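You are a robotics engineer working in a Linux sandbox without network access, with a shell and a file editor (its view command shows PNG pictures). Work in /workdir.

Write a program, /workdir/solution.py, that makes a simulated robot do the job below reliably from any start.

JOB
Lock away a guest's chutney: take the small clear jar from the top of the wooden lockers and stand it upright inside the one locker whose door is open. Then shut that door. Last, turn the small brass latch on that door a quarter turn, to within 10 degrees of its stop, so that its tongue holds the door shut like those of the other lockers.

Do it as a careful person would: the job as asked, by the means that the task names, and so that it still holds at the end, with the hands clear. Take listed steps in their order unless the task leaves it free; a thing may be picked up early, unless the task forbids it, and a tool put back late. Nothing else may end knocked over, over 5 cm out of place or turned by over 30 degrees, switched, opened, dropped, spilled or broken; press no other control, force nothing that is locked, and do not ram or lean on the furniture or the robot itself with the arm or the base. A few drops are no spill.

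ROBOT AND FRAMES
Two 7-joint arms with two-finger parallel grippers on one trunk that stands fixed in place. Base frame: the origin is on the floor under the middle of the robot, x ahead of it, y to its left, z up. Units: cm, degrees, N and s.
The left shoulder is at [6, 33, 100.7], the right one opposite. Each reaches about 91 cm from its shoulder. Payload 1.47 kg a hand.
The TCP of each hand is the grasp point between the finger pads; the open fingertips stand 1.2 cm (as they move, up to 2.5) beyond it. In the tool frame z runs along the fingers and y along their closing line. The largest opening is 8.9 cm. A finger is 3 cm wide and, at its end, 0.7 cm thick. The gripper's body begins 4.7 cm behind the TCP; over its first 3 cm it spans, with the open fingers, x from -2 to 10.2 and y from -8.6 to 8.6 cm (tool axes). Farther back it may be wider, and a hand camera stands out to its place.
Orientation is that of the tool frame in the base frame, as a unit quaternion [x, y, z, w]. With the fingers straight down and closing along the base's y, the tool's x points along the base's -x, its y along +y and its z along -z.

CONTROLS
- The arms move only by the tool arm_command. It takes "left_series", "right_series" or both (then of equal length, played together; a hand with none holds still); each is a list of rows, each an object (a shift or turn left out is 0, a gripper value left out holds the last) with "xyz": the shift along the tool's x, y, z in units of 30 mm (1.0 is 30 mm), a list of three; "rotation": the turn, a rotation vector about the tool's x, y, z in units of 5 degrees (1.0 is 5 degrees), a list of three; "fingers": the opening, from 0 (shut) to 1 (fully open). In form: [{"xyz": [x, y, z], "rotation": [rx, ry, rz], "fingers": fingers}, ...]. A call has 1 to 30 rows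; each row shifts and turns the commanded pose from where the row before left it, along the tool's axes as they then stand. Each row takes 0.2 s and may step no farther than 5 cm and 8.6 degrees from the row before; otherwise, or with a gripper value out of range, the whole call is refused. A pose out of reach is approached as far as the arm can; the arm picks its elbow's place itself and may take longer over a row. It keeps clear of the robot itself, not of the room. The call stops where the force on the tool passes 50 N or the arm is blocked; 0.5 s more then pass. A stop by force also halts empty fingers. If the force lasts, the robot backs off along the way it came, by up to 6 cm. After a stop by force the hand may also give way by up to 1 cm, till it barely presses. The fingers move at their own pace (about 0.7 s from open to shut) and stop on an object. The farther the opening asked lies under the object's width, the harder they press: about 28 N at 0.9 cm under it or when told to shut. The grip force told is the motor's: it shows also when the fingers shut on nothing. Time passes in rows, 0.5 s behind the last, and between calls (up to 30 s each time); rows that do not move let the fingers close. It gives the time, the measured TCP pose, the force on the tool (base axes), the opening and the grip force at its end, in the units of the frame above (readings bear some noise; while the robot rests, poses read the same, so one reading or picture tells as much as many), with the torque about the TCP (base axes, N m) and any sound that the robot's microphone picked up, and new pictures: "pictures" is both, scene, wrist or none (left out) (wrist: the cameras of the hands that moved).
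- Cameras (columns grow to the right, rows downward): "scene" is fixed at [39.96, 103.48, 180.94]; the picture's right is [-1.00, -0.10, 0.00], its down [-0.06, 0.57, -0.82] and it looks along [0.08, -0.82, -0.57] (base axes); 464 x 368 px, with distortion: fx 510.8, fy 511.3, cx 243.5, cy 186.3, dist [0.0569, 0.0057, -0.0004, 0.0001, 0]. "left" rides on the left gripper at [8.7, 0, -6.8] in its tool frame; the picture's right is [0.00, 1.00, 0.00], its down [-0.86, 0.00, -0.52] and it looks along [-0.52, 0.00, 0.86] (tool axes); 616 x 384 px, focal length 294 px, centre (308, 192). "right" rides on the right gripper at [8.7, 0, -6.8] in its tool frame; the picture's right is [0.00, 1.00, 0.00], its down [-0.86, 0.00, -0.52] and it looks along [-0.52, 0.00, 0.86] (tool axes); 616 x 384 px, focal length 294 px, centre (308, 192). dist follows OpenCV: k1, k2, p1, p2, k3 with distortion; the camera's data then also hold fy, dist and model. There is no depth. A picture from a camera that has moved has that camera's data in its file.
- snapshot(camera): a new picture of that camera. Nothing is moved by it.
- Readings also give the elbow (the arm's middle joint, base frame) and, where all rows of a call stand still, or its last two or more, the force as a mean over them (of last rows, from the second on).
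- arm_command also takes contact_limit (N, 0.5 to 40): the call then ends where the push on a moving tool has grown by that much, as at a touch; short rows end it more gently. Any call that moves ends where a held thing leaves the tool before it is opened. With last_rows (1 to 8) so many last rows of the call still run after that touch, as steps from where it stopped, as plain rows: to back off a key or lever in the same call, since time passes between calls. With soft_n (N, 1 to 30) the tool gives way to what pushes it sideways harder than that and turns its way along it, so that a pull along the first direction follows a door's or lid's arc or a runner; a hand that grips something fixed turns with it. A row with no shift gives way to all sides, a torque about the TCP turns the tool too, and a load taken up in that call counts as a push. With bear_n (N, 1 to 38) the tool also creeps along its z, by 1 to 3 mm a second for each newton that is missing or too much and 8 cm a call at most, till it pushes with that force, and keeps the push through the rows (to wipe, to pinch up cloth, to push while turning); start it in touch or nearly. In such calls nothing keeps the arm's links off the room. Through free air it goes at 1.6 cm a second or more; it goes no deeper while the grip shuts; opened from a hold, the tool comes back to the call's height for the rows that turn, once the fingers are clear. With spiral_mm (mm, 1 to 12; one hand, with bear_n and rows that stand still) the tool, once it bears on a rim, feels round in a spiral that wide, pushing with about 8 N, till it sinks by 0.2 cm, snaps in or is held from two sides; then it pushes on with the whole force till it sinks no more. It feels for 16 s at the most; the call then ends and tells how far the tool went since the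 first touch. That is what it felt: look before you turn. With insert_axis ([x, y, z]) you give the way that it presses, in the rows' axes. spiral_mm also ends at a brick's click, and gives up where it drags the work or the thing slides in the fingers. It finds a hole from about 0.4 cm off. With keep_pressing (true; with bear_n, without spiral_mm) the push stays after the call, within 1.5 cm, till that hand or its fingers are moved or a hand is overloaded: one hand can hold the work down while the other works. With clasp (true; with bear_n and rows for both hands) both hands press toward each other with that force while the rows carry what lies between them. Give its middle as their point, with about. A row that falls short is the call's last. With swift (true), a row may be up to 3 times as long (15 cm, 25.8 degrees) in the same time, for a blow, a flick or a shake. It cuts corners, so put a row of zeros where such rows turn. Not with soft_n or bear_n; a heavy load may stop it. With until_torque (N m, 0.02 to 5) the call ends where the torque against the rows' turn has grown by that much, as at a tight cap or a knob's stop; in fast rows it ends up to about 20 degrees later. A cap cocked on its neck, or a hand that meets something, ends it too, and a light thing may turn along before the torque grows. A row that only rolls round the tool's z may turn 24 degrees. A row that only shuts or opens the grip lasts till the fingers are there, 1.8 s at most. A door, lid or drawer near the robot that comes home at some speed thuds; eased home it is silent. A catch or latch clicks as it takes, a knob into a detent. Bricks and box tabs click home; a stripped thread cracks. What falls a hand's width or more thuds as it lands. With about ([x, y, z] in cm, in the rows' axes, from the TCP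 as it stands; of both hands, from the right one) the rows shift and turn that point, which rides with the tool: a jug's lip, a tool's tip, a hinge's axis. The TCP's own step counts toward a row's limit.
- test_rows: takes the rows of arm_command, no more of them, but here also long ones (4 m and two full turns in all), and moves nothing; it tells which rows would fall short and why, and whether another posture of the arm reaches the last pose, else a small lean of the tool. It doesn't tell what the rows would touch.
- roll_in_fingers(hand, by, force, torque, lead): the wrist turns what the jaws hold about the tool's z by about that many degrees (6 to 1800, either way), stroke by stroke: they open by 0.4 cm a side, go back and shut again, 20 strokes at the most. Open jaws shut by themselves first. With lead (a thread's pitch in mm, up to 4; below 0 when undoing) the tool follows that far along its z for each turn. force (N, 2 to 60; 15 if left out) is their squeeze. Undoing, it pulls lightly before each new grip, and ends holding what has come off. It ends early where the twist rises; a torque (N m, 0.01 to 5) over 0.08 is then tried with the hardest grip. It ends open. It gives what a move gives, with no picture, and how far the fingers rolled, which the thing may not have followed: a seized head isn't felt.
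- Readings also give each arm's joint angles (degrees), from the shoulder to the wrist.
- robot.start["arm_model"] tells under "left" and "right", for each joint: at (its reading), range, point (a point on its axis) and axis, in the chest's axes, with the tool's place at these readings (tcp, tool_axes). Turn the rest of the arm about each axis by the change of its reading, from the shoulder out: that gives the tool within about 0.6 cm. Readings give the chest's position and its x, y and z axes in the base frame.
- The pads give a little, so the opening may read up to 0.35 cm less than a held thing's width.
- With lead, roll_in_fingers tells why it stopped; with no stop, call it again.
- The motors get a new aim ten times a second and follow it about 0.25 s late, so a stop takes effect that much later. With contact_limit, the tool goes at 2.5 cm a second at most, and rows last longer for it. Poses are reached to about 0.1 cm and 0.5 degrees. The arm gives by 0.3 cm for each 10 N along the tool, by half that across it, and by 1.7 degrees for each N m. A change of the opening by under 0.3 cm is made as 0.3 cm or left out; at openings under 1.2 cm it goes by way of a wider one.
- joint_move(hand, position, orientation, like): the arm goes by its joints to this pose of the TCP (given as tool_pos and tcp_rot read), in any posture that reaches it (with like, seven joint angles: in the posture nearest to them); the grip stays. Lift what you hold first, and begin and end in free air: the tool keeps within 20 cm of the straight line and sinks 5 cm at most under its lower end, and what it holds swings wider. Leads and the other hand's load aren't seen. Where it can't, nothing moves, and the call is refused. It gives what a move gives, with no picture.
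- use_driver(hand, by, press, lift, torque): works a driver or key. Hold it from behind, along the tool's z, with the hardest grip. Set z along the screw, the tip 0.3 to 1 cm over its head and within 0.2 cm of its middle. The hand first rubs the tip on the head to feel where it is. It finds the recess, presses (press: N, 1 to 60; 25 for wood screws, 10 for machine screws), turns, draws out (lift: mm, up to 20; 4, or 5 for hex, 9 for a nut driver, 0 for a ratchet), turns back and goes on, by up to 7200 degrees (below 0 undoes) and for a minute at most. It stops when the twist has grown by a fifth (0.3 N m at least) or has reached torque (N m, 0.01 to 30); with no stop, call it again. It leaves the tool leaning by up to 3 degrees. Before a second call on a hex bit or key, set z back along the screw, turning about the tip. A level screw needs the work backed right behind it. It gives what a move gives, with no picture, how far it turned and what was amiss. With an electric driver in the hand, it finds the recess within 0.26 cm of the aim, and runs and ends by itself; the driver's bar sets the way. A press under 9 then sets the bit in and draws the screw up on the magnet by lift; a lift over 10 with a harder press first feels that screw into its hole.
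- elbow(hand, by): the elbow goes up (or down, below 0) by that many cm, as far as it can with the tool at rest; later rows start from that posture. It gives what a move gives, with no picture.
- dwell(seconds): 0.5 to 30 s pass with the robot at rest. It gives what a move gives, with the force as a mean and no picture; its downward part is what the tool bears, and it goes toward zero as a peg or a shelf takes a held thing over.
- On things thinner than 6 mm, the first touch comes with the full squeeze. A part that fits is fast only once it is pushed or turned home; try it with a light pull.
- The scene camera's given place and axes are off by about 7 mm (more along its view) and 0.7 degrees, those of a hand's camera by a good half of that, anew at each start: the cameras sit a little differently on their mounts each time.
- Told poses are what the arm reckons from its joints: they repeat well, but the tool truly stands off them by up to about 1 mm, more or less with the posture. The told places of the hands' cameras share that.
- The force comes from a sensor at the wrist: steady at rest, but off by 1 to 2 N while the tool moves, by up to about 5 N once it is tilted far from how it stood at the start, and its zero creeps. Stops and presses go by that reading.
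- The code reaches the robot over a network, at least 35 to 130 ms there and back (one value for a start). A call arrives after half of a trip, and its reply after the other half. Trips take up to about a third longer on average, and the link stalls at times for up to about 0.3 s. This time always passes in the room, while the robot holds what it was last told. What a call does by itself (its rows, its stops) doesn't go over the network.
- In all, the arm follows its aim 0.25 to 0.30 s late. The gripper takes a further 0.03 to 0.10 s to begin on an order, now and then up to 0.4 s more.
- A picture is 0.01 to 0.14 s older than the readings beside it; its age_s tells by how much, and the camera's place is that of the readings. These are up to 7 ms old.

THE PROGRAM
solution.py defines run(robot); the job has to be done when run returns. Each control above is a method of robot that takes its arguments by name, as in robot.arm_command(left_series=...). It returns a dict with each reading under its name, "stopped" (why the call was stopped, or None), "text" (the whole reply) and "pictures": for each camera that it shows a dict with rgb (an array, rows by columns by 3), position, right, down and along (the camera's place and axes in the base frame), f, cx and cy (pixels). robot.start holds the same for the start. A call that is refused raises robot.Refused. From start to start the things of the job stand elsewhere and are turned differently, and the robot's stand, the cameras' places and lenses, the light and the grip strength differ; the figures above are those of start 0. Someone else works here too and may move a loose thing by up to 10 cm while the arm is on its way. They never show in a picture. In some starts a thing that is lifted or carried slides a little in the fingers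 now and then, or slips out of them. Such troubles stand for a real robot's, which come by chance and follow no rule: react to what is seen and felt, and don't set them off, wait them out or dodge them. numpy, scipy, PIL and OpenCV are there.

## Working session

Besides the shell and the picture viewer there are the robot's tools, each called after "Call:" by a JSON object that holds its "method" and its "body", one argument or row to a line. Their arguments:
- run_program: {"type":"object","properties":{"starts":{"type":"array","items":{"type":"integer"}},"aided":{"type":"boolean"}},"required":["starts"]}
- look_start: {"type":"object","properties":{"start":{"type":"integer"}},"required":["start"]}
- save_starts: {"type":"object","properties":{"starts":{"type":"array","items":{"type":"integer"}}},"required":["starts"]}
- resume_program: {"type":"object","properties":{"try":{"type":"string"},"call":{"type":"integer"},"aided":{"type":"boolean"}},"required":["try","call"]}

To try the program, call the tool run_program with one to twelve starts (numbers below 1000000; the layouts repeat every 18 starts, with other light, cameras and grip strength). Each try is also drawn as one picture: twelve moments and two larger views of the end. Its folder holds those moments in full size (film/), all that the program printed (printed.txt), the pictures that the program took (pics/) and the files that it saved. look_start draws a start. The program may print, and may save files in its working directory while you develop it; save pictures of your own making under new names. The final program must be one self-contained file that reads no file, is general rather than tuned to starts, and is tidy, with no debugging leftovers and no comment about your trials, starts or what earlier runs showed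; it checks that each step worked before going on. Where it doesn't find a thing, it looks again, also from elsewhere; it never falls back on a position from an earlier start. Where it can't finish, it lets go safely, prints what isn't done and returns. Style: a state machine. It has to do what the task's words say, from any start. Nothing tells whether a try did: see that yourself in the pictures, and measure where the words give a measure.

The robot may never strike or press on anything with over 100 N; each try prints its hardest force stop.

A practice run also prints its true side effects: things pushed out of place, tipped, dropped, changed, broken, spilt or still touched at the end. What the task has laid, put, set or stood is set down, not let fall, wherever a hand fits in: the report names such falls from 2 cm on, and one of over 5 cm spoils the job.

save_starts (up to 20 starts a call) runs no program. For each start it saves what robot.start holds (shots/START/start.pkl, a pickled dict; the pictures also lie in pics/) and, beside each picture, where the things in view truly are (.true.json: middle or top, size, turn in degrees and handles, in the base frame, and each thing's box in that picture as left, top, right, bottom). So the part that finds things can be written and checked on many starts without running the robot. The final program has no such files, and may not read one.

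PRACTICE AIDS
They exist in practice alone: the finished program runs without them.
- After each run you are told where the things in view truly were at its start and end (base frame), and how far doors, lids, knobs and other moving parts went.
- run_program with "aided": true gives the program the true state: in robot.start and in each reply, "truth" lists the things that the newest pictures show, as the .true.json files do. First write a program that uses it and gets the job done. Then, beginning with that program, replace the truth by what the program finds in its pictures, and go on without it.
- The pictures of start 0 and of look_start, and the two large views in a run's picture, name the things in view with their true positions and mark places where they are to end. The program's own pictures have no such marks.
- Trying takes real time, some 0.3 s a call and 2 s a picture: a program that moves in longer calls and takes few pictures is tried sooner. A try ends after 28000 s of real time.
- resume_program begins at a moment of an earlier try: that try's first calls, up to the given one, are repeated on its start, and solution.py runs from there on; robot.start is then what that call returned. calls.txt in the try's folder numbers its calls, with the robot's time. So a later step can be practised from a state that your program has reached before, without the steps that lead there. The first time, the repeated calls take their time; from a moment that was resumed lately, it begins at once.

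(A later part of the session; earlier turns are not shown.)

Call:
{"method": "run_program", "body": {
  "starts": [0,2,4,9],
  "aided": true
}}

```text
start 0: the program ran to its end; ended at 146 s after 97 calls; force stops 0; side effects: none; picture: runs/010_start0/film.png
truly, at the start (base frame, cm): chutney jar middle [69.3, -24.7, 110.5], turned -106.0 degrees; room one locker top [81.2, -13.3, 73.6], turned -45.0 degrees; room one locker door middle [69.5, 16.4, 88.8], turned to 85.0 degrees (shut 0.0, open 95.0); room one locker latch middle [60.7, 24.6, 92.3], turned to 90.0 degrees (shut 0.0, open 90.0); room four drawer middle [41.1, -56.5, 131.7], slid to 0.0 (shut 0.0, open 8.9); room six drawer middle [41.1, -56.5, 123.0], slid to 0.0 (shut 0.0, open 8.9); room two drawer middle [41.1, -56.5, 140.4], slid to 0.0 (shut 0.0, open 8.9); room eight drawer middle [41.1, -56.5, 114.3], slid to 0.0 (shut 0.0, open 8.9); room three drawer middle [55.4, -42.3, 131.7], slid to 0.0 (shut 0.0, open 8.9); room five drawer middle [55.4, -42.3, 123.0], slid to 0.0 (shut 0.0, open 8.9); room one drawer middle [55.4, -42.3, 140.4], slid to 0.0 (shut 0.0, open 8.9); room seven drawer middle [55.4, -42.3, 114.3], slid to 0.0 (shut 0.0, open 8.9); room seven key middle [57.4, -44.2, 113.4], turned -135.0 degrees; room three locker latch middle [20.1, -54.2, 92.6], turned to 0.0 degrees (shut 0.0, open 90.0); room three locker door middle [29.2, -46.0, 88.8], turned to 0.0 degrees (shut 0.0, open 95.0); room two locker latch middle [41.4, -33.0, 92.6], turned to 0.0 degrees (shut 0.0, open 90.0)
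truly, at the end (base frame, cm): room one locker door middle [71.7, -3.6, 88.8], turned to -0.0 degrees (shut 0.0, open 95.0); room one locker latch middle [62.6, -11.8, 92.6], turned to 0.0 degrees (shut 0.0, open 90.0); room two drawer middle [41.1, -56.5, 140.4], slid to 0.0 (shut 0.0, open 8.9)
truly, parts that move: room one locker door turns from 0 (shut) to 95 (open) degrees: 85 at the start, -0 to 85 on the way, -0 at the end; room one locker latch turns from 0 (shut) to 90 (open) degrees: 90 at the start, 0 to 90 on the way, 0 at the end; room four drawer slides from 0 (shut) to 89 (open) mm: 0 at the start, 0 to 0 on the way, 0 at the end; room six drawer slides from 0 (shut) to 89 (open) mm: 0 at the start, 0 to 0 on the way, 0 at the end; room two drawer slides from 0 (shut) to 89 (open) mm: 0 at the start, 0 to 0 on the way, 0 at the end; room eight drawer slides from 0 (shut) to 89 (open) mm: 0 at the start, 0 to 0 on the way, 0 at the end; room three drawer slides from 0 (shut) to 89 (open) mm: 0 at the start, 0 to 0 on the way, 0 at the end; room five drawer slides from 0 (shut) to 89 (open) mm: 0 at the start, 0 to 0 on the way, 0 at the end
== survey call 1 t 0.0
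Lockers at (81.6, 7.7), turned -44.7; door 1 is open by 85.
== seek call 1 t 0.0
Jar at [ 14.1 -31.6] on the lockers.
== fetch call 1 t 0.0
   plan right [ 4.36 21.88  3.46 13.5  -0.4   2.4  -0.82] [-96.61  -0.74 135.    97.71 -68.85  76.45  93.54] 7.0 2.2
== carry call 24 t 28.4
   hold [ 13.63 -31.51 114.27] [-0.03  0.09 -0.12] 0.88 6.12
   hold [ 10.69 -31.88 116.69] [-0.06  0.11 -0.04] 0.8 6.12
   hold [ -7.05 -46.33 116.82] [-0.05  0.12 -0.03] 0.7 6.12
   hold [ -7.08 -15.76 109.35] [-0.09  0.12 -0.73] 0.62 6.08
   hold [ -7.05 -15.69  84.29] [-0.1   0.1  -0.68] 0.58 6.08
   hold [ 13.01 -15.34  82.84] [-0.1   0.1  -0.73] 0.62 6.08
== set_down call 36 t 46.0
   STOPPED 36 arm_command stopped in row 15 (right hand): the force on the tool changed by as much as was asked; the commanded pose now  49.6
   hold [ 12.98 -15.16  79.9 ] [-0.12  0.11 -0.71] 0.86 6.08
== seek call 43 t 55.7
Jar upright at [ 13.7 -15.1] in the locker.
== shut call 43 t 55.7
   plan left [21.42 35.93  7.41 28.86 15.06 58.01] [ -48.92   76.45   94.65   54.95  -20.38   92.44 -136.25] 3.5 3.5
   STOPPED 60 arm_command stopped in row 12 (left hand): the force on the tool changed by as much as was asked; the commanded pose now l 92.6
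== latch call 62 t 94.2
   plan left [-0.04  0.17  7.  ] [ -7.24  58.34  45.62 127.54 -19.61 -72.24 -33.73] 4.2 3.2
   STOPPED 86 arm_command stopped in row 3 (left hand): the torque grew by the amount asked; the commanded pose is now the measured one 129.4
== clear call 90 t 133.0
Done: the jar is locked away.

start 2: the program ran to its end; ended at 30 s after 26 calls; force stops 0; side effects: spice jar is still touched; picture: runs/010_start2/film.png
truly, at the start (base frame, cm): chutney jar middle [66.7, -6.8, 110.5], turned 105.0 degrees; room one locker top [71.8, 3.0, 73.6], turned 0.0 degrees; room one locker door middle [42.5, 15.7, 88.8], turned to 85.0 degrees (shut 0.0, open 95.0); room one locker latch middle [30.5, 15.3, 92.3], turned to 90.0 degrees (shut 0.0, open 90.0)
truly, at the end (base frame, cm): chutney jar middle [67.6, -6.2, 110.7], turned 109.0 degrees; room one locker top [71.8, 3.0, 73.6], turned 0.0 degrees; room one locker door middle [42.5, 15.7, 88.8], turned to 85.0 degrees (shut 0.0, open 95.0); room one locker latch middle [30.5, 15.3, 92.3], turned to 90.0 degrees (shut 0.0, open 90.0); jackfruit tin middle [71.8, 15.0, 111.1], turned 0.0 degrees; room seven drawer middle [74.1, -35.7, 114.3], slid to 0.0 (shut 0.0, open 8.9); room five drawer middle [74.1, -35.7, 123.0], slid to 0.0 (shut 0.0, open 8.9); room three drawer middle [74.1, -35.7, 131.7], slid to 0.0 (shut 0.0, open 8.9); room two locker door middle [58.2, -26.8, 88.8], turned to 0.0 degrees (shut 0.0, open 95.0); room one drawer middle [74.1, -35.7, 140.4], slid to 0.0 (shut 0.0, open 8.9); room two locker latch middle [57.6, -39.1, 92.6], turned to 0.0 degrees (shut 0.0, open 90.0)
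truly, parts that move: room one locker door turns from 0 (shut) to 95 (open) degrees: 85 at the start, 85 to 85 on the way, 85 at the end; room one locker latch turns from 0 (shut) to 90 (open) degrees: 90 at the start, 90 to 90 on the way, 90 at the end; room three drawer slides from 0 (shut) to 89 (open) mm: 0 at the start, 0 to 0 on the way, 0 at the end; room five drawer slides from 0 (shut) to 89 (open) mm: 0 at the start, 0 to 0 on the way, 0 at the end; room one drawer slides from 0 (shut) to 89 (open) mm: 0 at the start, 0 to 0 on the way, 0 at the end; room seven drawer slides from 0 (shut) to 89 (open) mm: 0 at the start, 0 to 0 on the way, 0 at the end; room two locker door turns from 0 (shut) to 95 (open) degrees: 0 at the start, 0 to 0 on the way, 0 at the end; room two locker latch turns from 0 (shut) to 90 (open) degrees: 0 at the start, 0 to 0 on the way, 0 at the end
== survey call 1 t 0.0
Lockers at (57.2, 18.0), turned 0.1; door 1 is open by 85.
== seek call 1 t 0.0
Jar at [  9.4 -24.9] on the lockers.
== fetch call 1 t 0.0
   plan right [45.17 21.59 11.   13.03  0.86  3.09 -0.77] [ 16.38 -19.4   -4.36 121.11  66.72  32.74 -77.85] 6.7 2.2
== carry call 23 t 26.7
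   hold [  9.31 -25.21 114.19] [ 0.04  0.01 -0.11] 0.88 6.12
   STOPPED 25 arm_command stopped in row 3 (right hand): the held thing left the tool; the commanded pose is now the measured one 29.1
Setback in trying to carry the jar: the right hand ended 0.1 cm short (stopped in row 3 (right hand): the held thing left the tool; the commanded pose is now the measured one).
Setback in letting go: the right hand ended 2.5 cm short (out of reach).
== give_up call 27 t 30.2
Not done: the jar is not in the locker; the door is not shut; the latch is not turned.

start 4: the program ran to its end; ended at 156 s after 100 calls; force stops 0; side effects: none; picture: runs/010_start4/film.png
truly, at the start (base frame, cm): chutney jar middle [66.1, -12.6, 110.5], turned 160.0 degrees; room one locker top [71.8, 3.0, 73.6], turned 0.0 degrees; room one locker door middle [42.5, 15.7, 88.8], turned to 85.0 degrees (shut 0.0, open 95.0); room one locker latch middle [30.5, 15.3, 92.3], turned to 90.0 degrees (shut 0.0, open 90.0); jackfruit tin middle [71.8, -3.1, 111.1], turned 0.0 degrees; room two locker latch middle [57.6, -39.1, 92.6], turned to 0.0 degrees (shut 0.0, open 90.0)
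truly, at the end (base frame, cm): chutney jar middle [70.1, 2.5, 78.5], turned 164.0 degrees; room one locker top [71.8, 3.0, 73.6], turned 0.0 degrees; room one locker door middle [58.2, 3.2, 88.8], turned to 0.0 degrees (shut 0.0, open 95.0); room one locker latch middle [57.6, -9.1, 92.6], turned to 0.0 degrees (shut 0.0, open 90.0)
truly, parts that move: room one locker door turns from 0 (shut) to 95 (open) degrees: 85 at the start, -0 to 85 on the way, 0 at the end; room one locker latch turns from 0 (shut) to 90 (open) degrees: 90 at the start, -0 to 90 on the way, 0 at the end; room two locker latch turns from 0 (shut) to 90 (open) degrees: 0 at the start, 0 to 0 on the way, 0 at the end; room six drawer slides from 0 (shut) to 89 (open) mm: 0 at the start, 0 to 0 on the way, 0 at the end; room eight drawer slides from 0 (shut) to 89 (open) mm: 0 at the start, 0 to 0 on the way, 0 at the end; room four drawer slides from 0 (shut) to 89 (open) mm: 0 at the start, 0 to 0 on the way, 0 at the end; room three locker latch turns from 0 (shut) to 90 (open) degrees: 0 at the start, 0 to 0 on the way, 0 at the end; room five drawer slides from 0 (shut) to 89 (open) mm: 0 at the start, 0 to 0 on the way, 0 at the end
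== survey call 1 t 0.0
Lockers at (57.2, 18.0), turned -0.0; door 1 is open by 85.
== seek call 1 t 0.0
Jar at [  9.  -30.7] on the lockers.
== fetch call 1 t 0.0
   plan right [-2.37 21.41  3.25 12.89 -0.68  1.95 -0.83] [ 34.42 -24.74  -2.3  125.56 -69.02  35.06  78.06] 6.8 2.2
== carry call 22 t 30.2
   hold [  8.46 -30.89 114.27] [ 0.06 -0.31 -0.22] 0.88 6.14
   hold [  5.48 -30.69 116.34] [ 0.1  -0.3  -0.22] 0.84 6.14
   hold [ -6.99 -41.18 116.44] [ 0.09 -0.31 -0.19] 0.68 6.14
   hold [ -7.01 -16.08 109.36] [ 0.04 -0.26 -0.22] 0.82 6.14
   hold [ -7.03 -16.15  84.41] [ 0.09 -0.25 -0.23] 0.82 6.14
   hold [ 12.3  -15.45  82.38] [ 0.14 -0.24 -0.22] 0.76 6.14
== set_down call 34 t 47.0
   STOPPED 34 arm_command stopped in row 16 (right hand): the force on the tool changed by as much as was asked; the commanded pose now  50.8
   hold [ 12.4  -15.43  79.24] [ 0.09 -0.28 -0.21] 0.96 6.14
== seek call 41 t 56.9
Jar upright at [ 13.  -15.7] in the locker.
== shut call 41 t 56.9
   plan left [ 20.36  -4.67 -12.1   27.95  26.3  -25.26] [-13.15 -22.8  -14.07 139.83  48.66  95.1  -99.66] 2.8 4.0
   STOPPED 54 arm_command stopped in row 11 (left hand): the force on the tool changed by as much as was asked; the commanded pose now l 88.9
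== latch call 56 t 90.6
   plan right [-0.16  0.26  6.95] [ -21.13   20.03   72.74  155.29 -133.12   92.3   153.71] 5.4 3.2
   STOPPED 89 arm_command stopped in row 4 (right hand): the torque grew by the amount asked; the commanded pose is now the measured one 140.2
== clear call 93 t 143.8
Done: the jar is locked away.

start 9: the program ran to its end; ended at 146 s after 101 calls; force stops 0; side effects: none; picture: runs/010_start9/film.png
truly, at the start (base frame, cm): chutney jar middle [70.1, 21.3, 110.5], turned 159.0 degrees; room one locker top [71.8, 38.0, 73.6], turned 0.0 degrees; room one locker door middle [42.5, 50.7, 88.8], turned to 85.0 degrees (shut 0.0, open 95.0); room one locker latch middle [30.5, 50.3, 92.3], turned to 90.0 degrees (shut 0.0, open 90.0); room three locker latch middle [57.6, -34.1, 92.6], turned to 0.0 degrees (shut 0.0, open 90.0); jackfruit tin middle [64.5, 44.0, 111.1], turned 0.0 degrees; room six drawer middle [74.1, -20.9, 123.0], slid to 0.0 (shut 0.0, open 8.9); room four drawer middle [74.1, -20.9, 131.7], slid to 0.0 (shut 0.0, open 8.9)
truly, at the end (base frame, cm): chutney jar middle [68.7, 37.6, 78.5], turned -146.0 degrees; room one locker top [71.8, 38.0, 73.6], turned 0.0 degrees; room one locker door middle [58.2, 38.2, 88.8], turned to 0.1 degrees (shut 0.0, open 95.0); room one locker latch middle [57.5, 25.9, 92.6], turned to -0.0 degrees (shut 0.0, open 90.0); room two drawer middle [74.1, -20.9, 140.4], slid to 0.0 (shut 0.0, open 8.9); room four drawer middle [74.1, -20.9, 131.7], slid to 0.0 (shut 0.0, open 8.9)
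truly, parts that move: room one locker door turns from 0 (shut) to 95 (open) degrees: 85 at the start, -0 to 85 on the way, 0.1 at the end; room one locker latch turns from 0 (shut) to 90 (open) degrees: 90 at the start, -0 to 90 on the way, -0 at the end; room three locker latch turns from 0 (shut) to 90 (open) degrees: 0 at the start, 0 to 0 on the way, 0 at the end; room six drawer slides from 0 (shut) to 89 (open) mm: 0 at the start, 0 to 0 on the way, 0 at the end; room four drawer slides from 0 (shut) to 89 (open) mm: 0 at the start, 0 to 0 on the way, 0 at the end; room two drawer slides from 0 (shut) to 89 (open) mm: 0 at the start, 0 to 0 on the way, 0 at the end; room two locker door turns from 0 (shut) to 95 (open) degrees: 0 at the start, 0 to 0 on the way, 0 at the end; room five drawer slides from 0 (shut) to 89 (open) mm: 0 at the start, 0 to 0 on the way, 0 at the end
== survey call 1 t 0.0
Lockers at (57.1, 52.9), turned -0.1; door 1 is open by 85.
== seek call 1 t 0.0
Jar at [ 13.  -31.9] on the lockers.
== fetch call 1 t 0.0
   plan left [-45.4   32.67   8.83  11.68  -0.44   7.68   0.37] [ 20.47  -9.08 -27.65 103.99  49.68  55.14 -72.68] 8.3 2.2
== carry call 19 t 19.4
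   hold [ 12.74 -31.11 114.61] [-0.02  0.05 -0.28] 0.86 6.12
   hold [ 10.53 -29.05 122.7 ] [-0.04  0.06 -0.28] 0.84 6.12
   hold [ -6.96 -22.47 122.76] [-0.01  0.09 -0.32] 0.81 6.12
   hold [ -7.05 -16.76 109.88] [-0.06  0.08 -0.26] 0.93 6.12
   hold [ -6.99 -16.72  85.15] [-0.08  0.05 -0.33] 0.88 6.12
   hold [ 11.1  -15.28  82.86] [-0.03  0.04 -0.3 ] 0.98 6.12
== set_down call 31 t 35.4
   STOPPED 31 arm_command stopped in row 16 (left hand): the force on the tool changed by as much as was asked; the commanded pose now l 39.2
   hold [ 11.21 -15.25  79.74] [-0.01  0.03 -0.3 ] 0.95 6.12
== seek call 38 t 44.7
Jar upright at [ 11.7 -15.1] in the locker.
== shut call 38 t 44.7
   plan left [ 20.5   11.69  -0.14  15.84  36.96 180.  ] [-61.52  27.37 -11.75  89.08  46.36 127.93  37.32] 3.8 3.9
   STOPPED 52 arm_command stopped in row 11 (left hand): the force on the tool changed by as much as was asked; the commanded pose now l 77.8
== latch call 54 t 79.4
   plan right [-1.95  0.01  5.69] [  32.28   74.4    63.56   85.69 -154.1   109.27  114.84] 8.3 3.3
   STOPPED 92 arm_command stopped in row 3 (right hand): the torque grew by the amount asked; the commanded pose is now the measured one 133.9
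== clear call 96 t 137.2
Done: the jar is locked away.
```

```bash
cd /workdir; ls; ls src dev runs; wc -l src/*.py; cat src/f_job.py
```

```text
dev
pics
runs
shots
solution.py
src
start0
dev:
a.png
aided1.py
b.png
body.py
build.sh
dims.py
dry.py
ex1.py
ex2.py
ex3.py
ex4.py
head.py
kin.py
lib.py
locktest.py
logged.py
m_left0.png
m_left9.png
m_right0.png
m_right9.png
m_scene0.png
m_scene9.png
mont.py
mounts.pkl
ov1.py
ov2.py
ov3.py
plantest.py
t.py
thingtest.py
tr.py
tri.py
vis.py

runs:
002_start12
003_start1
004_start1
005_start1
006_start1
007_start1
010_start0
010_start2
010_start4
010_start9

src:
a_geometry.py
b_planning.py
c_paths.py
d_vision.py
d_wthings.py
e_body.py
f_job.py
  202 src/a_geometry.py
  194 src/b_planning.py
  201 src/c_paths.py
  242 src/d_vision.py
  120 src/d_wthings.py
   81 src/e_body.py
  309 src/f_job.py
 1349 total
class State(Enum):
    SURVEY = "find the lockers and their open door"
    SEEK = "find the jar"
    FETCH = "take the jar"
    CARRY = "carry the jar"
    SET_DOWN = "set the jar down"
    SHUT = "shut the door"
    LATCH = "turn the latch"
    CLEAR = "take the hands away"
    GIVE_UP = "give up"
    DONE = "done"


class Job:
    """The state machine. Each state does one step, checks it, and names the next; a setback leads to an earlier one."""

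    AFTER_SETBACK = {State.SURVEY: State.SURVEY, State.SEEK: State.GIVE_UP, State.FETCH: State.SEEK, State.CARRY: State.SEEK,
                     State.SET_DOWN: State.SEEK, State.SHUT: State.SHUT, State.LATCH: State.SHUT, State.CLEAR: State.DONE}
    PATIENCE = 6

    def __init__(self, robot):
        self.body, self.rng = Body(robot), np.random.default_rng(0)
        self.views = [self.body.view(camera, robot.start["pictures"][camera]) for camera in CAMERAS]
        self.lockers = self.jar = self.tin = None
        self.hand, self.space, self.choices = HANDS[0], None, None      # of the plan under way
        self.grip, self.legs = BY_WALL, []      # how the jar is held, and the legs still to go with it
        self.trail, self.sag = [], 0.0          # the poses that it has come through, and how far it has slid down
        self.to_do = ["the jar is not in the locker", "the door is not shut", "the latch is not turned"]

    def run(self):
        state, setbacks = State.SURVEY, Counter()
        while state is not State.DONE:
            try:
                state = getattr(self, state.name.lower())()
            except (Setback, self.body.robot.Refused) as setback:
                print(f"Setback in trying to {state.value}: {setback}.")
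                setbacks[state] += 1
                safe = self.let_go()
                state = self.AFTER_SETBACK[state] if safe and setbacks[state] < self.PATIENCE else State.GIVE_UP
        print("Not done: " + "; ".join(self.to_do) + "." if self.to_do else "Done: the jar is locked away.")

    # The states.

    def survey(self):
        if not self.views:
            self.views = self.glance_around()
        views, self.views = self.views, []
        self.body.mounts.update({camera: np.zeros(6) for camera in CAMERAS})
        lockers = fit_lockers(guess_lockers(views, self.rng), views, (24, 14, 8, 5, 3))
        whole, door = agreement(lockers, views)
        if whole < 0.4 or door < 0.35:
            raise Setback(f"only {whole:.0%} of their outline and {door:.0%} of the door's match the pictures")
        self.lockers, self.views = lockers, views
        print(f"Lockers at ({lockers.x:.1f}, {lockers.y:.1f}), turned {lockers.yaw:.1f}; door {lockers.bay + 1} is open by {lockers.swing:.0f}.")
        return State.SEEK

    def seek(self):
        views = self.views or [self.body.view(camera) for camera in ("scene", self.hand)]
        self.views, self.jar = [], None
        middle = self.lockers.hinge[1] - 14.8
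        looks = [((14, -20, 109), 0), ((10, middle, 80), 0), ((14, -30, 109), -35), ((14, -20, 109), 35), ((8, -62, 109), 0)]
        for count, (target, heading) in enumerate([*looks, (None, None)]):
            self.note_things(views)
            if self.jar is not None and (self.tin is not None or count):
                break
            if self.jar_is_stowed(views):
                self.to_do = self.to_do[-2:]
                return State.SHUT
            if target is None:
                raise Setback("it stands upright neither on the lockers nor in the open one")
            if self.take_up(look_task(target, heading), WIDEST):
                views = [self.body.view(camera) for camera in ("scene", self.hand)]
        print(f"Jar at {self.jar[:2].round(1)} on the lockers.")
        return State.FETCH

    def fetch(self):
        ways = [(stow_task, BY_WALL), (stow_task, BY_WALL_NARROWLY), (shift_task, BY_LID), (shift_task, BY_WALL_NARROWLY)]
        for need, (task, self.grip) in product((1.2, 0.5), ways):
            if self.take_up(task(self.grip, self.jar, self.things()), self.grip.opening, need):
                break
        else:
            raise Setback("no clear way to it was found")
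        for step in range(APPROACH_STEPS + 1):
            was, self.jar = self.jar, None
            self.note_things([self.body.view(camera) for camera in ((self.hand,) if step else ("scene", self.hand))])
            if self.jar is None or np.linalg.norm(self.jar - was) > (0.8 if step else 2.5):
                raise Setback("it isn't where it was")
            _, approach, lift, *self.legs = task(self.grip, self.jar, self.things()).legs(replace(self.space, things=self.things()), self.choices)
            if step < APPROACH_STEPS:
                self.check([replace(approach, poses=approach.poses[:, step:]), lift, *self.legs])
                self.go(approach.poses[0, step])
        self.body.grip(self.hand, 0)
        if abs(self.body.opening(self.hand) - self.grip.width) > 0.9:
            raise Setback(f"the fingers shut to {self.body.opening(self.hand):.1f} cm")
        self.trail, self.sag, self.jar = [approach.poses[0, -1]], 0.0, None
        self.legs.insert(0, lift)
        return State.CARRY

    def carry(self):
        while len(self.trail) == 1 or self.legs[0].space.jar is not None:
            poses = raised(self.legs.pop(0).poses[0], self.sag)
            for stretch in np.array_split(poses, 1 + len(poses) // 7):
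                self.go(stretch)
                self.trail.extend(stretch)
                self.check_hold()
        return State.SET_DOWN

    def set_down(self):
        touch, *leave = self.legs
        self.lower(touch.poses[0, 0])
        for leg in leave:
            self.go(raised(leg.poses[0], self.sag))
            self.views.append(self.body.view(self.hand))
        return State.SEEK

    def shut(self):
        if not self.take_up(shut_task(), 0.0):
            raise Setback("no clear way behind it was found")
        _, behind, arc, leave = shut_legs(self.space, self.choices)
        self.go(behind.poses[0])
        self.go(arc.poses[0, arc.swings > 4], step=1.0)
        home = push_poses(self.lockers, np.zeros(1), self.choices, gap=-1.0)[0]
        touched = self.touch(home, 6.0)
        short = home[0, 0] - 1.0 - self.where()[0]
        self.lockers = replace(self.lockers, swing=0.0)
        self.go(leave.poses[0])
        if not touched or short > 0.8:
            raise Setback(f"it stopped {short:.1f} cm short of its frame")
        self.to_do = self.to_do[-1:]
        return State.LATCH

    def latch(self):
        pivot = np.array([self.lockers.hinge[1] + LATCH_Y, LATCH_Z])
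        if not any(self.take_up(latch_task(pivot), LATCH_OPENING, need) for need in (1.2, 0.5)):
            raise Setback("no clear way to it was found")
        tilt, flipped, standoff = self.choices.T

        def pose(turned, back=0.0):
            return along(latch_poses(pivot, [turned], tilt, flipped)[0], -back)

        def look():
            sight = find_latch(self.lockers, self.body.view(self.hand), pivot)
            if sight is None:
                raise Setback("it isn't seen on the door")
            return sight

        pivot, turned = look()
        self.go(pose(turned, 3.0), step=1.0)
        pivot, turned = look()
        if self.touch(pose(turned), 6.0):
            raise Setback("the fingers met something on their way to its wing")
        at_rest = self.body.feel(self.hand)
        self.body.grip(self.hand, 0)
        if not 0.3 < self.body.opening(self.hand) < 1.1:
            raise Setback(f"the fingers shut to {self.body.opening(self.hand):.1f} cm")
        stopped = None
        while not stopped and turned < 100:
            pivot += ARM_GIVE * ((self.body.feel(self.hand) - at_rest) @ turn_z(self.lockers.yaw))[1:]
            stride = 14 if turned < 75 else 5
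            turned += stride
            stopped = self.body.slide(self.hand, *self.lockers.tool_pose(pose(turned)), step=stride / 12, until_torque=0.2)
        self.body.grip(self.hand, LATCH_OPENING)
        self.back_off()
        _, turned = look()
        if turned < 84:
            raise Setback(f"it is turned by {turned} degrees only")
        self.to_do = []
        return State.CLEAR

    def clear(self):
        self.park(self.hand)
        return State.DONE

    def give_up(self):
        return State.DONE

    # Looking.

    def glance_around(self):
        for hand, side in zip(HANDS, (1, -1)):
            position, axes = self.body.pose(hand)
            inward = unit((self.body.arms[hand].point[0] - position) * [1, 1, 0])
            self.body.slide(hand, position + 3 * inward + 3 * UP, turn_z(15 * side) @ axes, contact_limit=6.0)
        return [self.body.view(camera) for camera in CAMERAS]

    def note_things(self, views):
        jar, tin = find_jar(self.lockers, views, TOP_Z), find_tin(self.lockers, views)
        self.jar, self.tin = self.jar if jar is None else jar, self.tin if tin is None else tin

    def things(self):
        return () if self.tin is None else ((*self.tin, TIN_RADIUS + 0.3, TIN_HEIGHT),)

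    def jar_is_stowed(self, views):
        jar = find_jar(self.lockers, [view for view in views if view.camera in HANDS], SHELF_Z)
        if jar is not None:
            print(f"Jar upright at {jar[:2].round(1)} in the locker.")
        return jar is not None and jar[0] > 6.5 and abs(jar[1] - self.lockers.hinge[1] + 14.8) < 11

    def held_foot(self):
        """Where the foot of the jar in the hand is seen to be."""
        position, axes = self.body.pose(self.hand)
        gripped = position + GRIP_DEPTH * axes[:, 2] - UP * self.grip.height(self.choices[0, 1])
        foot, fit = fit_lid(self.body.view(self.hand), gripped - UP * self.sag, 3.0)
        print("   hold", self.lockers.from_base(position), (foot - gripped) @ turn_z(self.lockers.yaw), round(fit, 2), self.body.opening(self.hand))
        if self.body.opening(self.hand) < 4.0 or fit < 0.4:
            raise Setback("it is no longer in the hand")
        return foot, gripped

    def check_hold(self):
        foot, gripped = self.held_foot()
        self.sag = max(0.0, gripped[2] - foot[2])

    # Moving.

    def where(self):
        return self.lockers.from_base(self.body.pose(self.hand)[0])

    def go(self, poses, step=2.0):
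        self.body.move(self.hand, *self.lockers.tool_pose(poses), step)

    def touch(self, poses, force):
        """Creep toward a pose. Gives whether the hand met something."""
        return bool(self.body.slide(self.hand, *self.lockers.tool_pose(poses), step=0.25, contact_limit=force))

    def lower(self, pose):
        """Lower the held jar till it stands, and open the hand."""
        level = pose[2] - self.grip.height(pose[4]) - GRIP_DEPTH * np.sin(np.radians(pose[4]))
        for _ in range(3):
            touched = self.touch(raised(pose, self.sag - 1.2), 3.0)
            foot, gripped = self.held_foot()
            self.sag = max(0.0, gripped[2] - foot[2])
            if touched and foot[2] < level + 0.6:
                self.body.grip(self.hand, self.grip.opening)
                self.trail = []
                return
        raise Setback("it doesn't come to stand")

    def check(self, legs):
        gap, cost = rehearse(self.body.arms[self.hand], self.body.joints(self.hand)[None], legs)
        if np.isinf(cost[0]) or gap[0] < 0.2:
            raise Setback("the way on isn't clear")

    def surroundings(self, hand):
        """The space for free moves of one arm, with the other as it stands."""
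        return Space(self.lockers, self.things(), self.body.shape(other(hand)), self.body.opening(hand), wary=True)

    def travel(self, hand, goal):
        """Bring an arm to a posture. Gives whether a way was found."""
        way = route(self.body.arms[hand], self.surroundings(hand), self.body.joints(hand), goal, self.rng)
        if way is not None:
            self.body.travel(hand, way)
        return way is not None

    def park(self, hand):
        rest = rest_posture(self.body.arms[hand], self.lockers, self.body.joints(hand))
        if np.abs(rest - self.body.joints(hand)).max() > 8 and not self.travel(hand, rest):
            raise Setback(f"no way to park the {hand} arm was found")

    def take_up(self, task, opening, need=1.2):
        """Plan a task for either arm, park the other, and go to its first pose. Gives whether that could be done."""
        plans = []
        for hand, arm in self.body.arms.items():
            idle = other(hand)
            rest = rest_posture(self.body.arms[idle], self.lockers, self.body.joints(idle))
            space = Space(self.lockers, self.things(), self.body.shape(idle, rest))
            plans += [(plan, space) for plan in search(arm, self.body.joints(hand), space, task, self.rng, need)[:9:4]]
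        for plan, space in sorted(plans, key=lambda pair: pair[0].cost):
            print("   plan", plan.arm.hand, plan.choices, plan.q, round(plan.cost, 1), round(plan.clearance, 1))
            self.park(other(plan.arm.hand))
            self.hand, self.space, self.choices = plan.arm.hand, space, plan.choices[None]
            if opening < self.body.opening(self.hand) - 0.3:
                self.body.grip(self.hand, opening)
            if self.travel(self.hand, plan.q):
                if opening > self.body.opening(self.hand) + 0.3:
                    self.body.grip(self.hand, opening)
                self.check(task.legs(space, self.choices))
                return True
        return False

    def back_off(self):
        """Draw the hand straight back from where it is, in the clearest of a few ways."""
        position, axes = self.body.pose(self.hand)
        arm, space = self.body.arms[self.hand], replace(self.surroundings(self.hand), wary=False)
        out = -turn_z(self.lockers.yaw)[:, 0]
        shifts = np.array([length * way for length in (6, 4) for way in (-axes[:, 2], unit(out - axes[:, 2]), out)])
        q, missed = arm.reach(np.tile(self.body.joints(self.hand), (len(shifts), 1)), position + shifts, axes, rounds=5)
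        worth = np.where(missed < 0.1, np.minimum(space.clearance(arm, q), 1.5), -np.inf)
        self.body.move(self.hand, position + shifts[np.argmax(worth)], axes, step=1.0)

    def let_go(self):
        """After a setback: put back what the hand holds, open it and draw it back. Gives whether that worked."""
        if self.space is None:
            return True
        try:
            if self.trail and self.body.opening(self.hand) > 4.0:
                self.go(raised(np.array(self.trail[:0:-1] or self.trail), self.sag))
                self.lower(self.trail[0])
            elif self.body.opening(self.hand) > 0.3:
                self.body.grip(self.hand, self.body.opening(self.hand) + 2.0)
            self.trail = []
            self.back_off()
        except (Setback, self.body.robot.Refused) as setback:
            print(f"Setback in letting go: {setback}.")
            return False
        return True


def run(robot):
    Job(robot).run()
```

```bash
cd /workdir; cat src/a_geometry.py src/e_body.py; cat dev/logged.py dev/build.sh
```

```text
"""Lock away the chutney: jar into the open locker, door shut, latch turned.

Units are cm, degrees, N and s. The lockers' frame has its origin on the floor under the hinge of
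the leftmost doors, X into the lockers, Y to the left as one faces them, and Z up. A hand pose in
that frame is [x, y, z, heading, pitch, roll]: pitch tips the fingers down, and at no roll the
hand's camera is on top.
"""
from collections import Counter
from dataclasses import dataclass, replace
from enum import Enum
from itertools import product

import cv2
import numpy as np
from scipy.optimize import least_squares
from scipy.spatial.transform import Rotation

HANDS = ("left", "right")
CAMERAS = ("scene", *HANDS)
WIDEST = 8.9
ARM_GIVE = 0.01     # cm for each N across the tool, reckoned low
UP = np.array([0.0, 0.0, 1.0])

# The furniture, in the lockers' frame. Boxes are (x0, x1, y0, y1, z0, z1).
TOP_Z, SHELF_Z, WALL_X, BAY, ROW = 105.6, 73.6, 27.2, 30.0, 32.0
CARCASS = (2.1, 26.3, -90.6, 0.9, 8.0, TOP_Z)
PLINTH = (5.3, 26.3, -90.1, -0.3, 0.0, 8.0)
KEY_CHEST = (13.4, 27.2, -84.4, -43.2, 110.0, 147.4)
DOOR = (0.2, 1.85, -29.55, -0.1, 73.1, 104.6)
LABEL = (0.1, 0.2, -19.2, -10.5, 100.7, 103.8)
LATCH_Y, LATCH_Z = -26.8, 92.6
WING = (-2.15, -0.1, -0.33, 0.33, -1.5, 1.5)
ROSE_RADIUS = 1.12
JAR_RADIUS, JAR_HEIGHT = 3.1, 9.8
LID_RADIUS, LID_HEIGHT = 2.68, 1.8
TIN_RADIUS, TIN_HEIGHT = 3.6, 11.0
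# The rest of the room, drawn large: the low furniture beside the lockers, all behind the robot, and the notice.
ROOM = ((-60, WALL_X, -300, -95, 0, 100), (-300, -72, -300, 300, 0, 90), (-300, -118, -300, 300, 0, 300),
        (24.5, WALL_X, -36, -1, 140, 200))

# The robot's table, mast and head, in the base frame.
TRUNK = ((-15, 18, -46, 46, 0, 74), (-13, -7, -3, 3, 74, 146), (-13, 7, -9, 9, 144, 162))

# The left arm, held straight up, as rods (link, end, end); an end is (x, y, z, radius) from the shoulder.
ARM_RODS = (
    (0, (0, 0, -22, 5.0), (0, 0, 0, 5.0)), (0, (0, -4, 0, 5.0), (0, -7, 0, 5.0)),
    (1, (0, -8, 0, 5.2), (0, -8, 12, 5.2)), (1, (0, -3, 12, 5.0), (0, 0, 17, 4.8)),
    (2, (0, 0, 20, 4.7), (5.2, -1.5, 29.3, 4.9)), (2, (5.2, 2, 29.3, 4.8), (5.2, 5, 29.3, 4.8)),
    (3, (5.2, 7.5, 29.3, 4.8), (-2.5, 7, 39.5, 4.7)), (3, (-2.5, 3, 39.5, 4.7), (-2.5, 0, 39.5, 4.7)),
    (3, (-2.5, 0, 43, 4.5), (-2.5, 0, 47, 4.4)),
    (4, (-2.5, 2, 50, 4.3), (-2.5, 6, 56, 4.1)), (4, (-2.5, 6, 60, 4.2), (-2.5, 6, 63.5, 4.4)),
    (5, (-2.5, 2, 63.5, 4.4), (-2.5, -1.5, 63.5, 4.4)), (5, (-6.5, 0, 63, 4.4), (-10.4, 0, 62.5, 4.6)),
    (5, (-10.1, 0, 66.5, 4.2), (-6.5, 0, 66.5, 4.0)),
)
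# The gripper's body as balls (x, y, z, radius) in the tool frame.
CAMERA, CAMERA_DIP = (8.7, 0.0, -6.8), 31.0
FINGER = (-1.47, 1.46, 4.44, 5.22, -4.0, 1.1)
PALM = (
    (0, -3.2, -6.8, 2.7), (0, 0, -6.8, 2.6), (0, 3.2, -6.8, 2.7), (0, -2.2, -10, 3.4), (0, 2.2, -10, 3.4),
    (0, -1.5, -13, 4.0), (0, 1.5, -13, 4.0), (0, 0, -17, 4.2), (0, -4.2, -16.7, 1.4), (0, 4.2, -16.7, 1.4),
    (9.3, 0, -8.1, 2.2), (6, 0, -10.3, 1.4), (-3.8, 0, -10, 2.5),
)

# How far a hand's camera, and the scene's, may sit off its told place: shifts and turns in its own axes.
MOUNT_PLAY = (0.25, 0.25, 0.5, 0.25, 0.25, 0.25), (0.4, 0.4, 0.8, 0.4, 0.4, 0.4)


class Setback(Exception):
    """A step didn't work out; the message says what was seen."""


def other(hand):
    return HANDS[hand == HANDS[0]]


def unit(v):
    v = np.asarray(v, float)
    return v / np.linalg.norm(v, axis=-1, keepdims=True)


def turn_z(degrees):
    """Rotation matrices about z, for an angle or an array of them."""
    a = np.radians(degrees)
    c, s, o = np.cos(a), np.sin(a), np.zeros_like(a)
    return np.stack([c, -s, o, s, c, o, o, o, o + 1], -1).reshape(np.shape(a) + (3, 3))


def hand_axes(heading, pitch, roll):
    """The tool's axes, as columns, for arrays of angles."""
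    p = np.radians(pitch)
    c, s, o = np.cos(p), np.sin(p), np.zeros_like(p)
    tipped = np.stack([s, o, c, o, o - 1, o, c, o, -s], -1).reshape(np.shape(p) + (3, 3))
    return turn_z(heading) @ tipped @ turn_z(roll)


def columns(*values):
    """Numbers and equally long arrays side by side."""
    return np.stack(np.broadcast_arrays(*values), -1).astype(float)


def finger_balls(opening):
    """Both fingers at this opening as balls in the tool frame: first the knuckles, then the pads."""
    y = opening / 2
    lead = 2.45 - 1.25 * (opening / 8.9) ** 3
    half = [(0, y * 0.75 + 4.2, -3.9 - 0.3 * opening, 1.3), (0, y + 2.2, lead - 5.7, 1.4),
            (0, y + 0.6, lead - 3.4, 1.6), (0, y + 0.4, lead - 1.1, 1.2)]
    return np.array([(x, side * y, z, r) for x, y, z, r in half for side in (-1, 1)])


@dataclass(frozen=True)
class Lockers:
    """Where the lockers stand, which bay of the top row is open, and how far its door has swung."""
    x: float
    y: float
    yaw: float
    bay: int = 0
    swing: float = 0.0

    @property
    def hinge(self):
        return np.array([0.0, -BAY * self.bay, 0.0])

    def to_base(self, points):
        return np.asarray(points) @ turn_z(self.yaw).T + [self.x, self.y, 0.0]

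    def from_base(self, points):
        return (np.asarray(points) - [self.x, self.y, 0.0]) @ turn_z(self.yaw)

    def on_door(self, points):
        """Points given from the hinge of a shut door, in the lockers' frame as the open door stands."""
        return np.asarray(points) @ turn_z(-self.swing).T + self.hinge

    def tool_pose(self, poses):
        """The TCP and the tool's axes in the base frame, for hand poses in the lockers' frame."""
        poses = np.asarray(poses, float)
        return self.to_base(poses[..., :3]), hand_axes(poses[..., 3] + self.yaw, poses[..., 4], poses[..., 5])


class Arm:
    """Kinematics of one arm, for many postures at once."""

    def __init__(self, start, hand):
        model = start["arm_model"][hand]
        chest, origin = np.array(start["chest axes"], float).T, np.array(start["chest position"], float)
        self.hand = hand
        self.home, self.range = np.array(model["at"], float), np.array(model["range"], float)
        self.point = np.array(model["point"]) @ chest.T + origin
        self.axis = unit(model["axis"]) @ chest.T
        self.tcp = chest @ model["tcp"] + origin
        self.tool_axes = Rotation.from_matrix(chest @ np.array(model["tool_axes"]).T).as_matrix()
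        self.skew = np.cross(np.eye(3), self.axis[:, None])
        rot, shift = (a[0] for a in self.links(np.zeros((1, 7))))
        mirror = np.array([1, 1 if hand == "left" else -1, 1])
        links, balls = [], []
        for link, a, b in ARM_RODS:
            a, b = np.array(a, float), np.array(b, float)
            for ball in np.linspace(a, b, 1 + int(np.ceil(np.linalg.norm(b[:3] - a[:3]) / 4.5))):
                links.append(link)
                balls.append([*rot[link].T @ (self.point[0] + mirror * ball[:3] - shift[link]), ball[3]])
        self.ball_link, self.link_balls = np.array(links), np.array(balls)

    def links(self, q):
        """Each link's rotation and shift from where it stood at the start."""
        angle = np.radians(q - self.home)[..., None, None]
        own = np.eye(3) + np.sin(angle) * self.skew + (1 - np.cos(angle)) * (self.skew @ self.skew)
        offset = self.point - np.einsum("njab,jb->nja", own, self.point)
        rot, shift = [own[:, 0]], [offset[:, 0]]
        for j in range(1, 7):
            shift.append(shift[-1] + np.einsum("nab,nb->na", rot[-1], offset[:, j]))
            rot.append(rot[-1] @ own[:, j])
        return np.stack(rot, 1), np.stack(shift, 1)

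    def tool(self, q):
        rot, shift = self.links(q)
        return rot[:, 6] @ self.tcp + shift[:, 6], rot[:, 6] @ self.tool_axes

    def balls(self, q, in_hand):
        """Centres and radii of the balls that cover the arm, followed by those given in the tool frame."""
        rot, shift = self.links(q)
        parts = [self.link_balls[self.ball_link == j, :3] for j in range(6)]
        parts.append(in_hand[:, :3] @ self.tool_axes.T + self.tcp)
        centres = [part @ rot[:, j].transpose(0, 2, 1) + shift[:, j, None] for j, part in enumerate(parts)]
        return np.concatenate(centres, 1), np.r_[self.link_balls[:, 3], in_hand[:, 3]]

    def reach(self, q, position, axes, rounds):
        """Move postures to tool poses by least joint motion, as the robot does; also gives what is missed."""
        for left in range(rounds, -1, -1):
            rot, shift = self.links(q)
            tcp = rot[:, 6] @ self.tcp + shift[:, 6]
            twist = Rotation.from_matrix(axes @ (rot[:, 6] @ self.tool_axes).transpose(0, 2, 1)).as_rotvec()
            error = np.hstack([position - tcp, 30 * twist])
            if not left:
                return q, np.linalg.norm(error, axis=1)
            axis = np.einsum("njab,jb->nja", rot, self.axis)
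            lever = tcp[:, None] - np.einsum("njab,jb->nja", rot, self.point) - shift
            jac = np.concatenate([np.cross(axis, lever), 30 * axis], 2)
            pull = np.linalg.solve(jac.transpose(0, 2, 1) @ jac + 0.5 * np.eye(6), error[..., None])
            step = np.degrees(jac @ pull)[..., 0]
            step *= np.minimum(1, 30 / (np.abs(step).max(1, keepdims=True) + 1e-9))
            q = np.clip(q + step, *self.range.T)


class Body:
    """The robot's controls, with its latest readings."""

    def __init__(self, robot):
        self.robot, self.reading = robot, robot.start
        self.arms = {hand: Arm(robot.start, hand) for hand in HANDS}
        self.mounts = {camera: np.zeros(6) for camera in CAMERAS}

    def call(self, control, **arguments):
        self.reading = getattr(self.robot, control)(**arguments)
        return self.reading

    def joints(self, hand):
        return np.array(self.reading[f"{hand}_joint angles"], float)

    def pose(self, hand):
        return np.array(self.reading[f"{hand}_tool_pos"], float), Rotation.from_quat(self.reading[f"{hand}_tcp_rot"]).as_matrix()

    def opening(self, hand):
        return float(self.reading[f"{hand}_opening"])

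    def shape(self, hand, q=None):
        """Centres and radii of the balls that cover an arm."""
        q = self.joints(hand) if q is None else q
        centres, radii = self.arms[hand].balls(q[None], np.vstack([PALM, finger_balls(self.opening(hand))]))
        return centres[0], radii

    def view(self, camera, picture=None):
        """A new picture from a camera, or the one given, with the robot as it now stands."""
        picture = picture or self.robot.snapshot(camera=camera)["pictures"][camera]
        balls = [np.concatenate(part) for part in zip(*(self.shape(hand) for hand in HANDS))]
        wide_open = camera in HANDS and self.opening(camera) > WIDEST - 0.1
        return View(camera, picture, self.mounts, balls, self.pose(camera) if wide_open else None)

    def feel(self, hand):
        """The force on the resting tool."""
        reply = self.call("dwell", seconds=0.5)
        return np.array(reply.get(f"{hand}_mean force", reply[f"{hand}_contact_force"]), float)

    def grip(self, hand, opening):
        self.call("arm_command", **{f"{hand}_series": [{"fingers": min(1.0, opening / WIDEST)}] + [{}] * 3})

    def slide(self, hand, positions, axes, step=2.0, **options):
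        """Move the tool in straight lines through poses. Gives why it was stopped, or None."""
        at, facing = self.pose(hand)
        rows = []
        for position, new in zip(np.reshape(positions, (-1, 3)), np.reshape(axes, (-1, 3, 3))):
            turn = Rotation.from_matrix(facing.T @ new).as_rotvec()
            count = max(1, int(np.ceil(max(np.linalg.norm(position - at) / step, np.degrees(np.linalg.norm(turn)) / (2.5 * step)))))
            for k in range(count):
                now = facing @ Rotation.from_rotvec(turn * k / count).as_matrix()
                rows.append({"xyz": ((position - at) @ now / count / 3).tolist(), "rotation": (np.degrees(turn) / count / 5).tolist()})
            at, facing = position, new
        for k in range(0, len(rows), 30):
            stopped = self.call("arm_command", **{f"{hand}_series": rows[k:k + 30]}, **options)["stopped"]
            if stopped:
                return stopped
        return None

    def move(self, hand, positions, axes, step=2.0):
        """Slide through free air, and check that the tool got there."""
        stopped = self.slide(hand, positions, axes, step)
        missed = np.linalg.norm(self.pose(hand)[0] - np.reshape(positions, (-1, 3))[-1])
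        if stopped or missed > 1.0:
            raise Setback(f"the {hand} hand ended {missed:.1f} cm short ({stopped or 'out of reach'})")

    def travel(self, hand, postures):
        """Follow a route in joint moves so short that the arm keeps to it."""
        arm = self.arms[hand]
        for a, b in zip(postures, postures[1:]):
            for q in line(a, b, 1 + int(np.abs(b - a).max() / 28)):
                position, axes = (part[0] for part in arm.tool(q[None]))
                try:
                    stopped = self.call("joint_move", hand=hand, position=position.tolist(), like=q.tolist(),
                                        orientation=Rotation.from_matrix(axes).as_quat().tolist())["stopped"]
                except self.robot.Refused:
                    stopped = self.slide(hand, *arm.tool(line(self.joints(hand), q, 4)), step=3.0)
                if stopped or np.abs(self.joints(hand) - q).max() > 25:
                    raise Setback(f"the {hand} arm didn't keep to its route ({stopped or 'another posture'})")




import pickle, time as _time
class Logged:
    def __init__(s,robot): s._r=robot; s.start=robot.start; s.Refused=robot.Refused; s.log=[('start',{},robot.start)]
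    def __getattr__(s,name):
        def f(**k):
            try: r=getattr(s._r,name)(**k)
            except s.Refused as e: print('   REFUSED',name,str(e)[:100]); raise
            s.log.append((name,k,r))
            for key in r:
                if 'sound' in key or 'heard' in key: print('   SOUND',key,r[key])
            if r.get('stopped'): print('   STOPPED',len(s.log)-1,name,r['stopped'][:110],r['time'])
            return r
        return f
def run(robot):
    np.set_printoptions(precision=2,suppress=True,linewidth=200)
    rb=Logged(robot); j=Job(rb)
    for st in State:
        n=st.name.lower()
        if hasattr(j,n):
            def w(f=getattr(j,n),n=n): print('==',n,'call',len(rb.log),'t',j.body.reading['time']); return f()
            setattr(j,n,w)
    try: j.run()
    finally: pickle.dump(rb.log,open('log.pkl','wb'))
#!/bin/bash
cd /workdir; python3 - "$@" <<'P'
import glob,sys
s='\n\n\n'.join(open(f).read().strip('\n') for f in sorted(glob.glob('src/[a-z]_*.py')))+'\n'
for extra in sys.argv[1:]: s+=open(extra).read()
open('solution.py','w').write(s); compile(s,'s','exec'); print(len(s.splitlines()),'lines')
P
```

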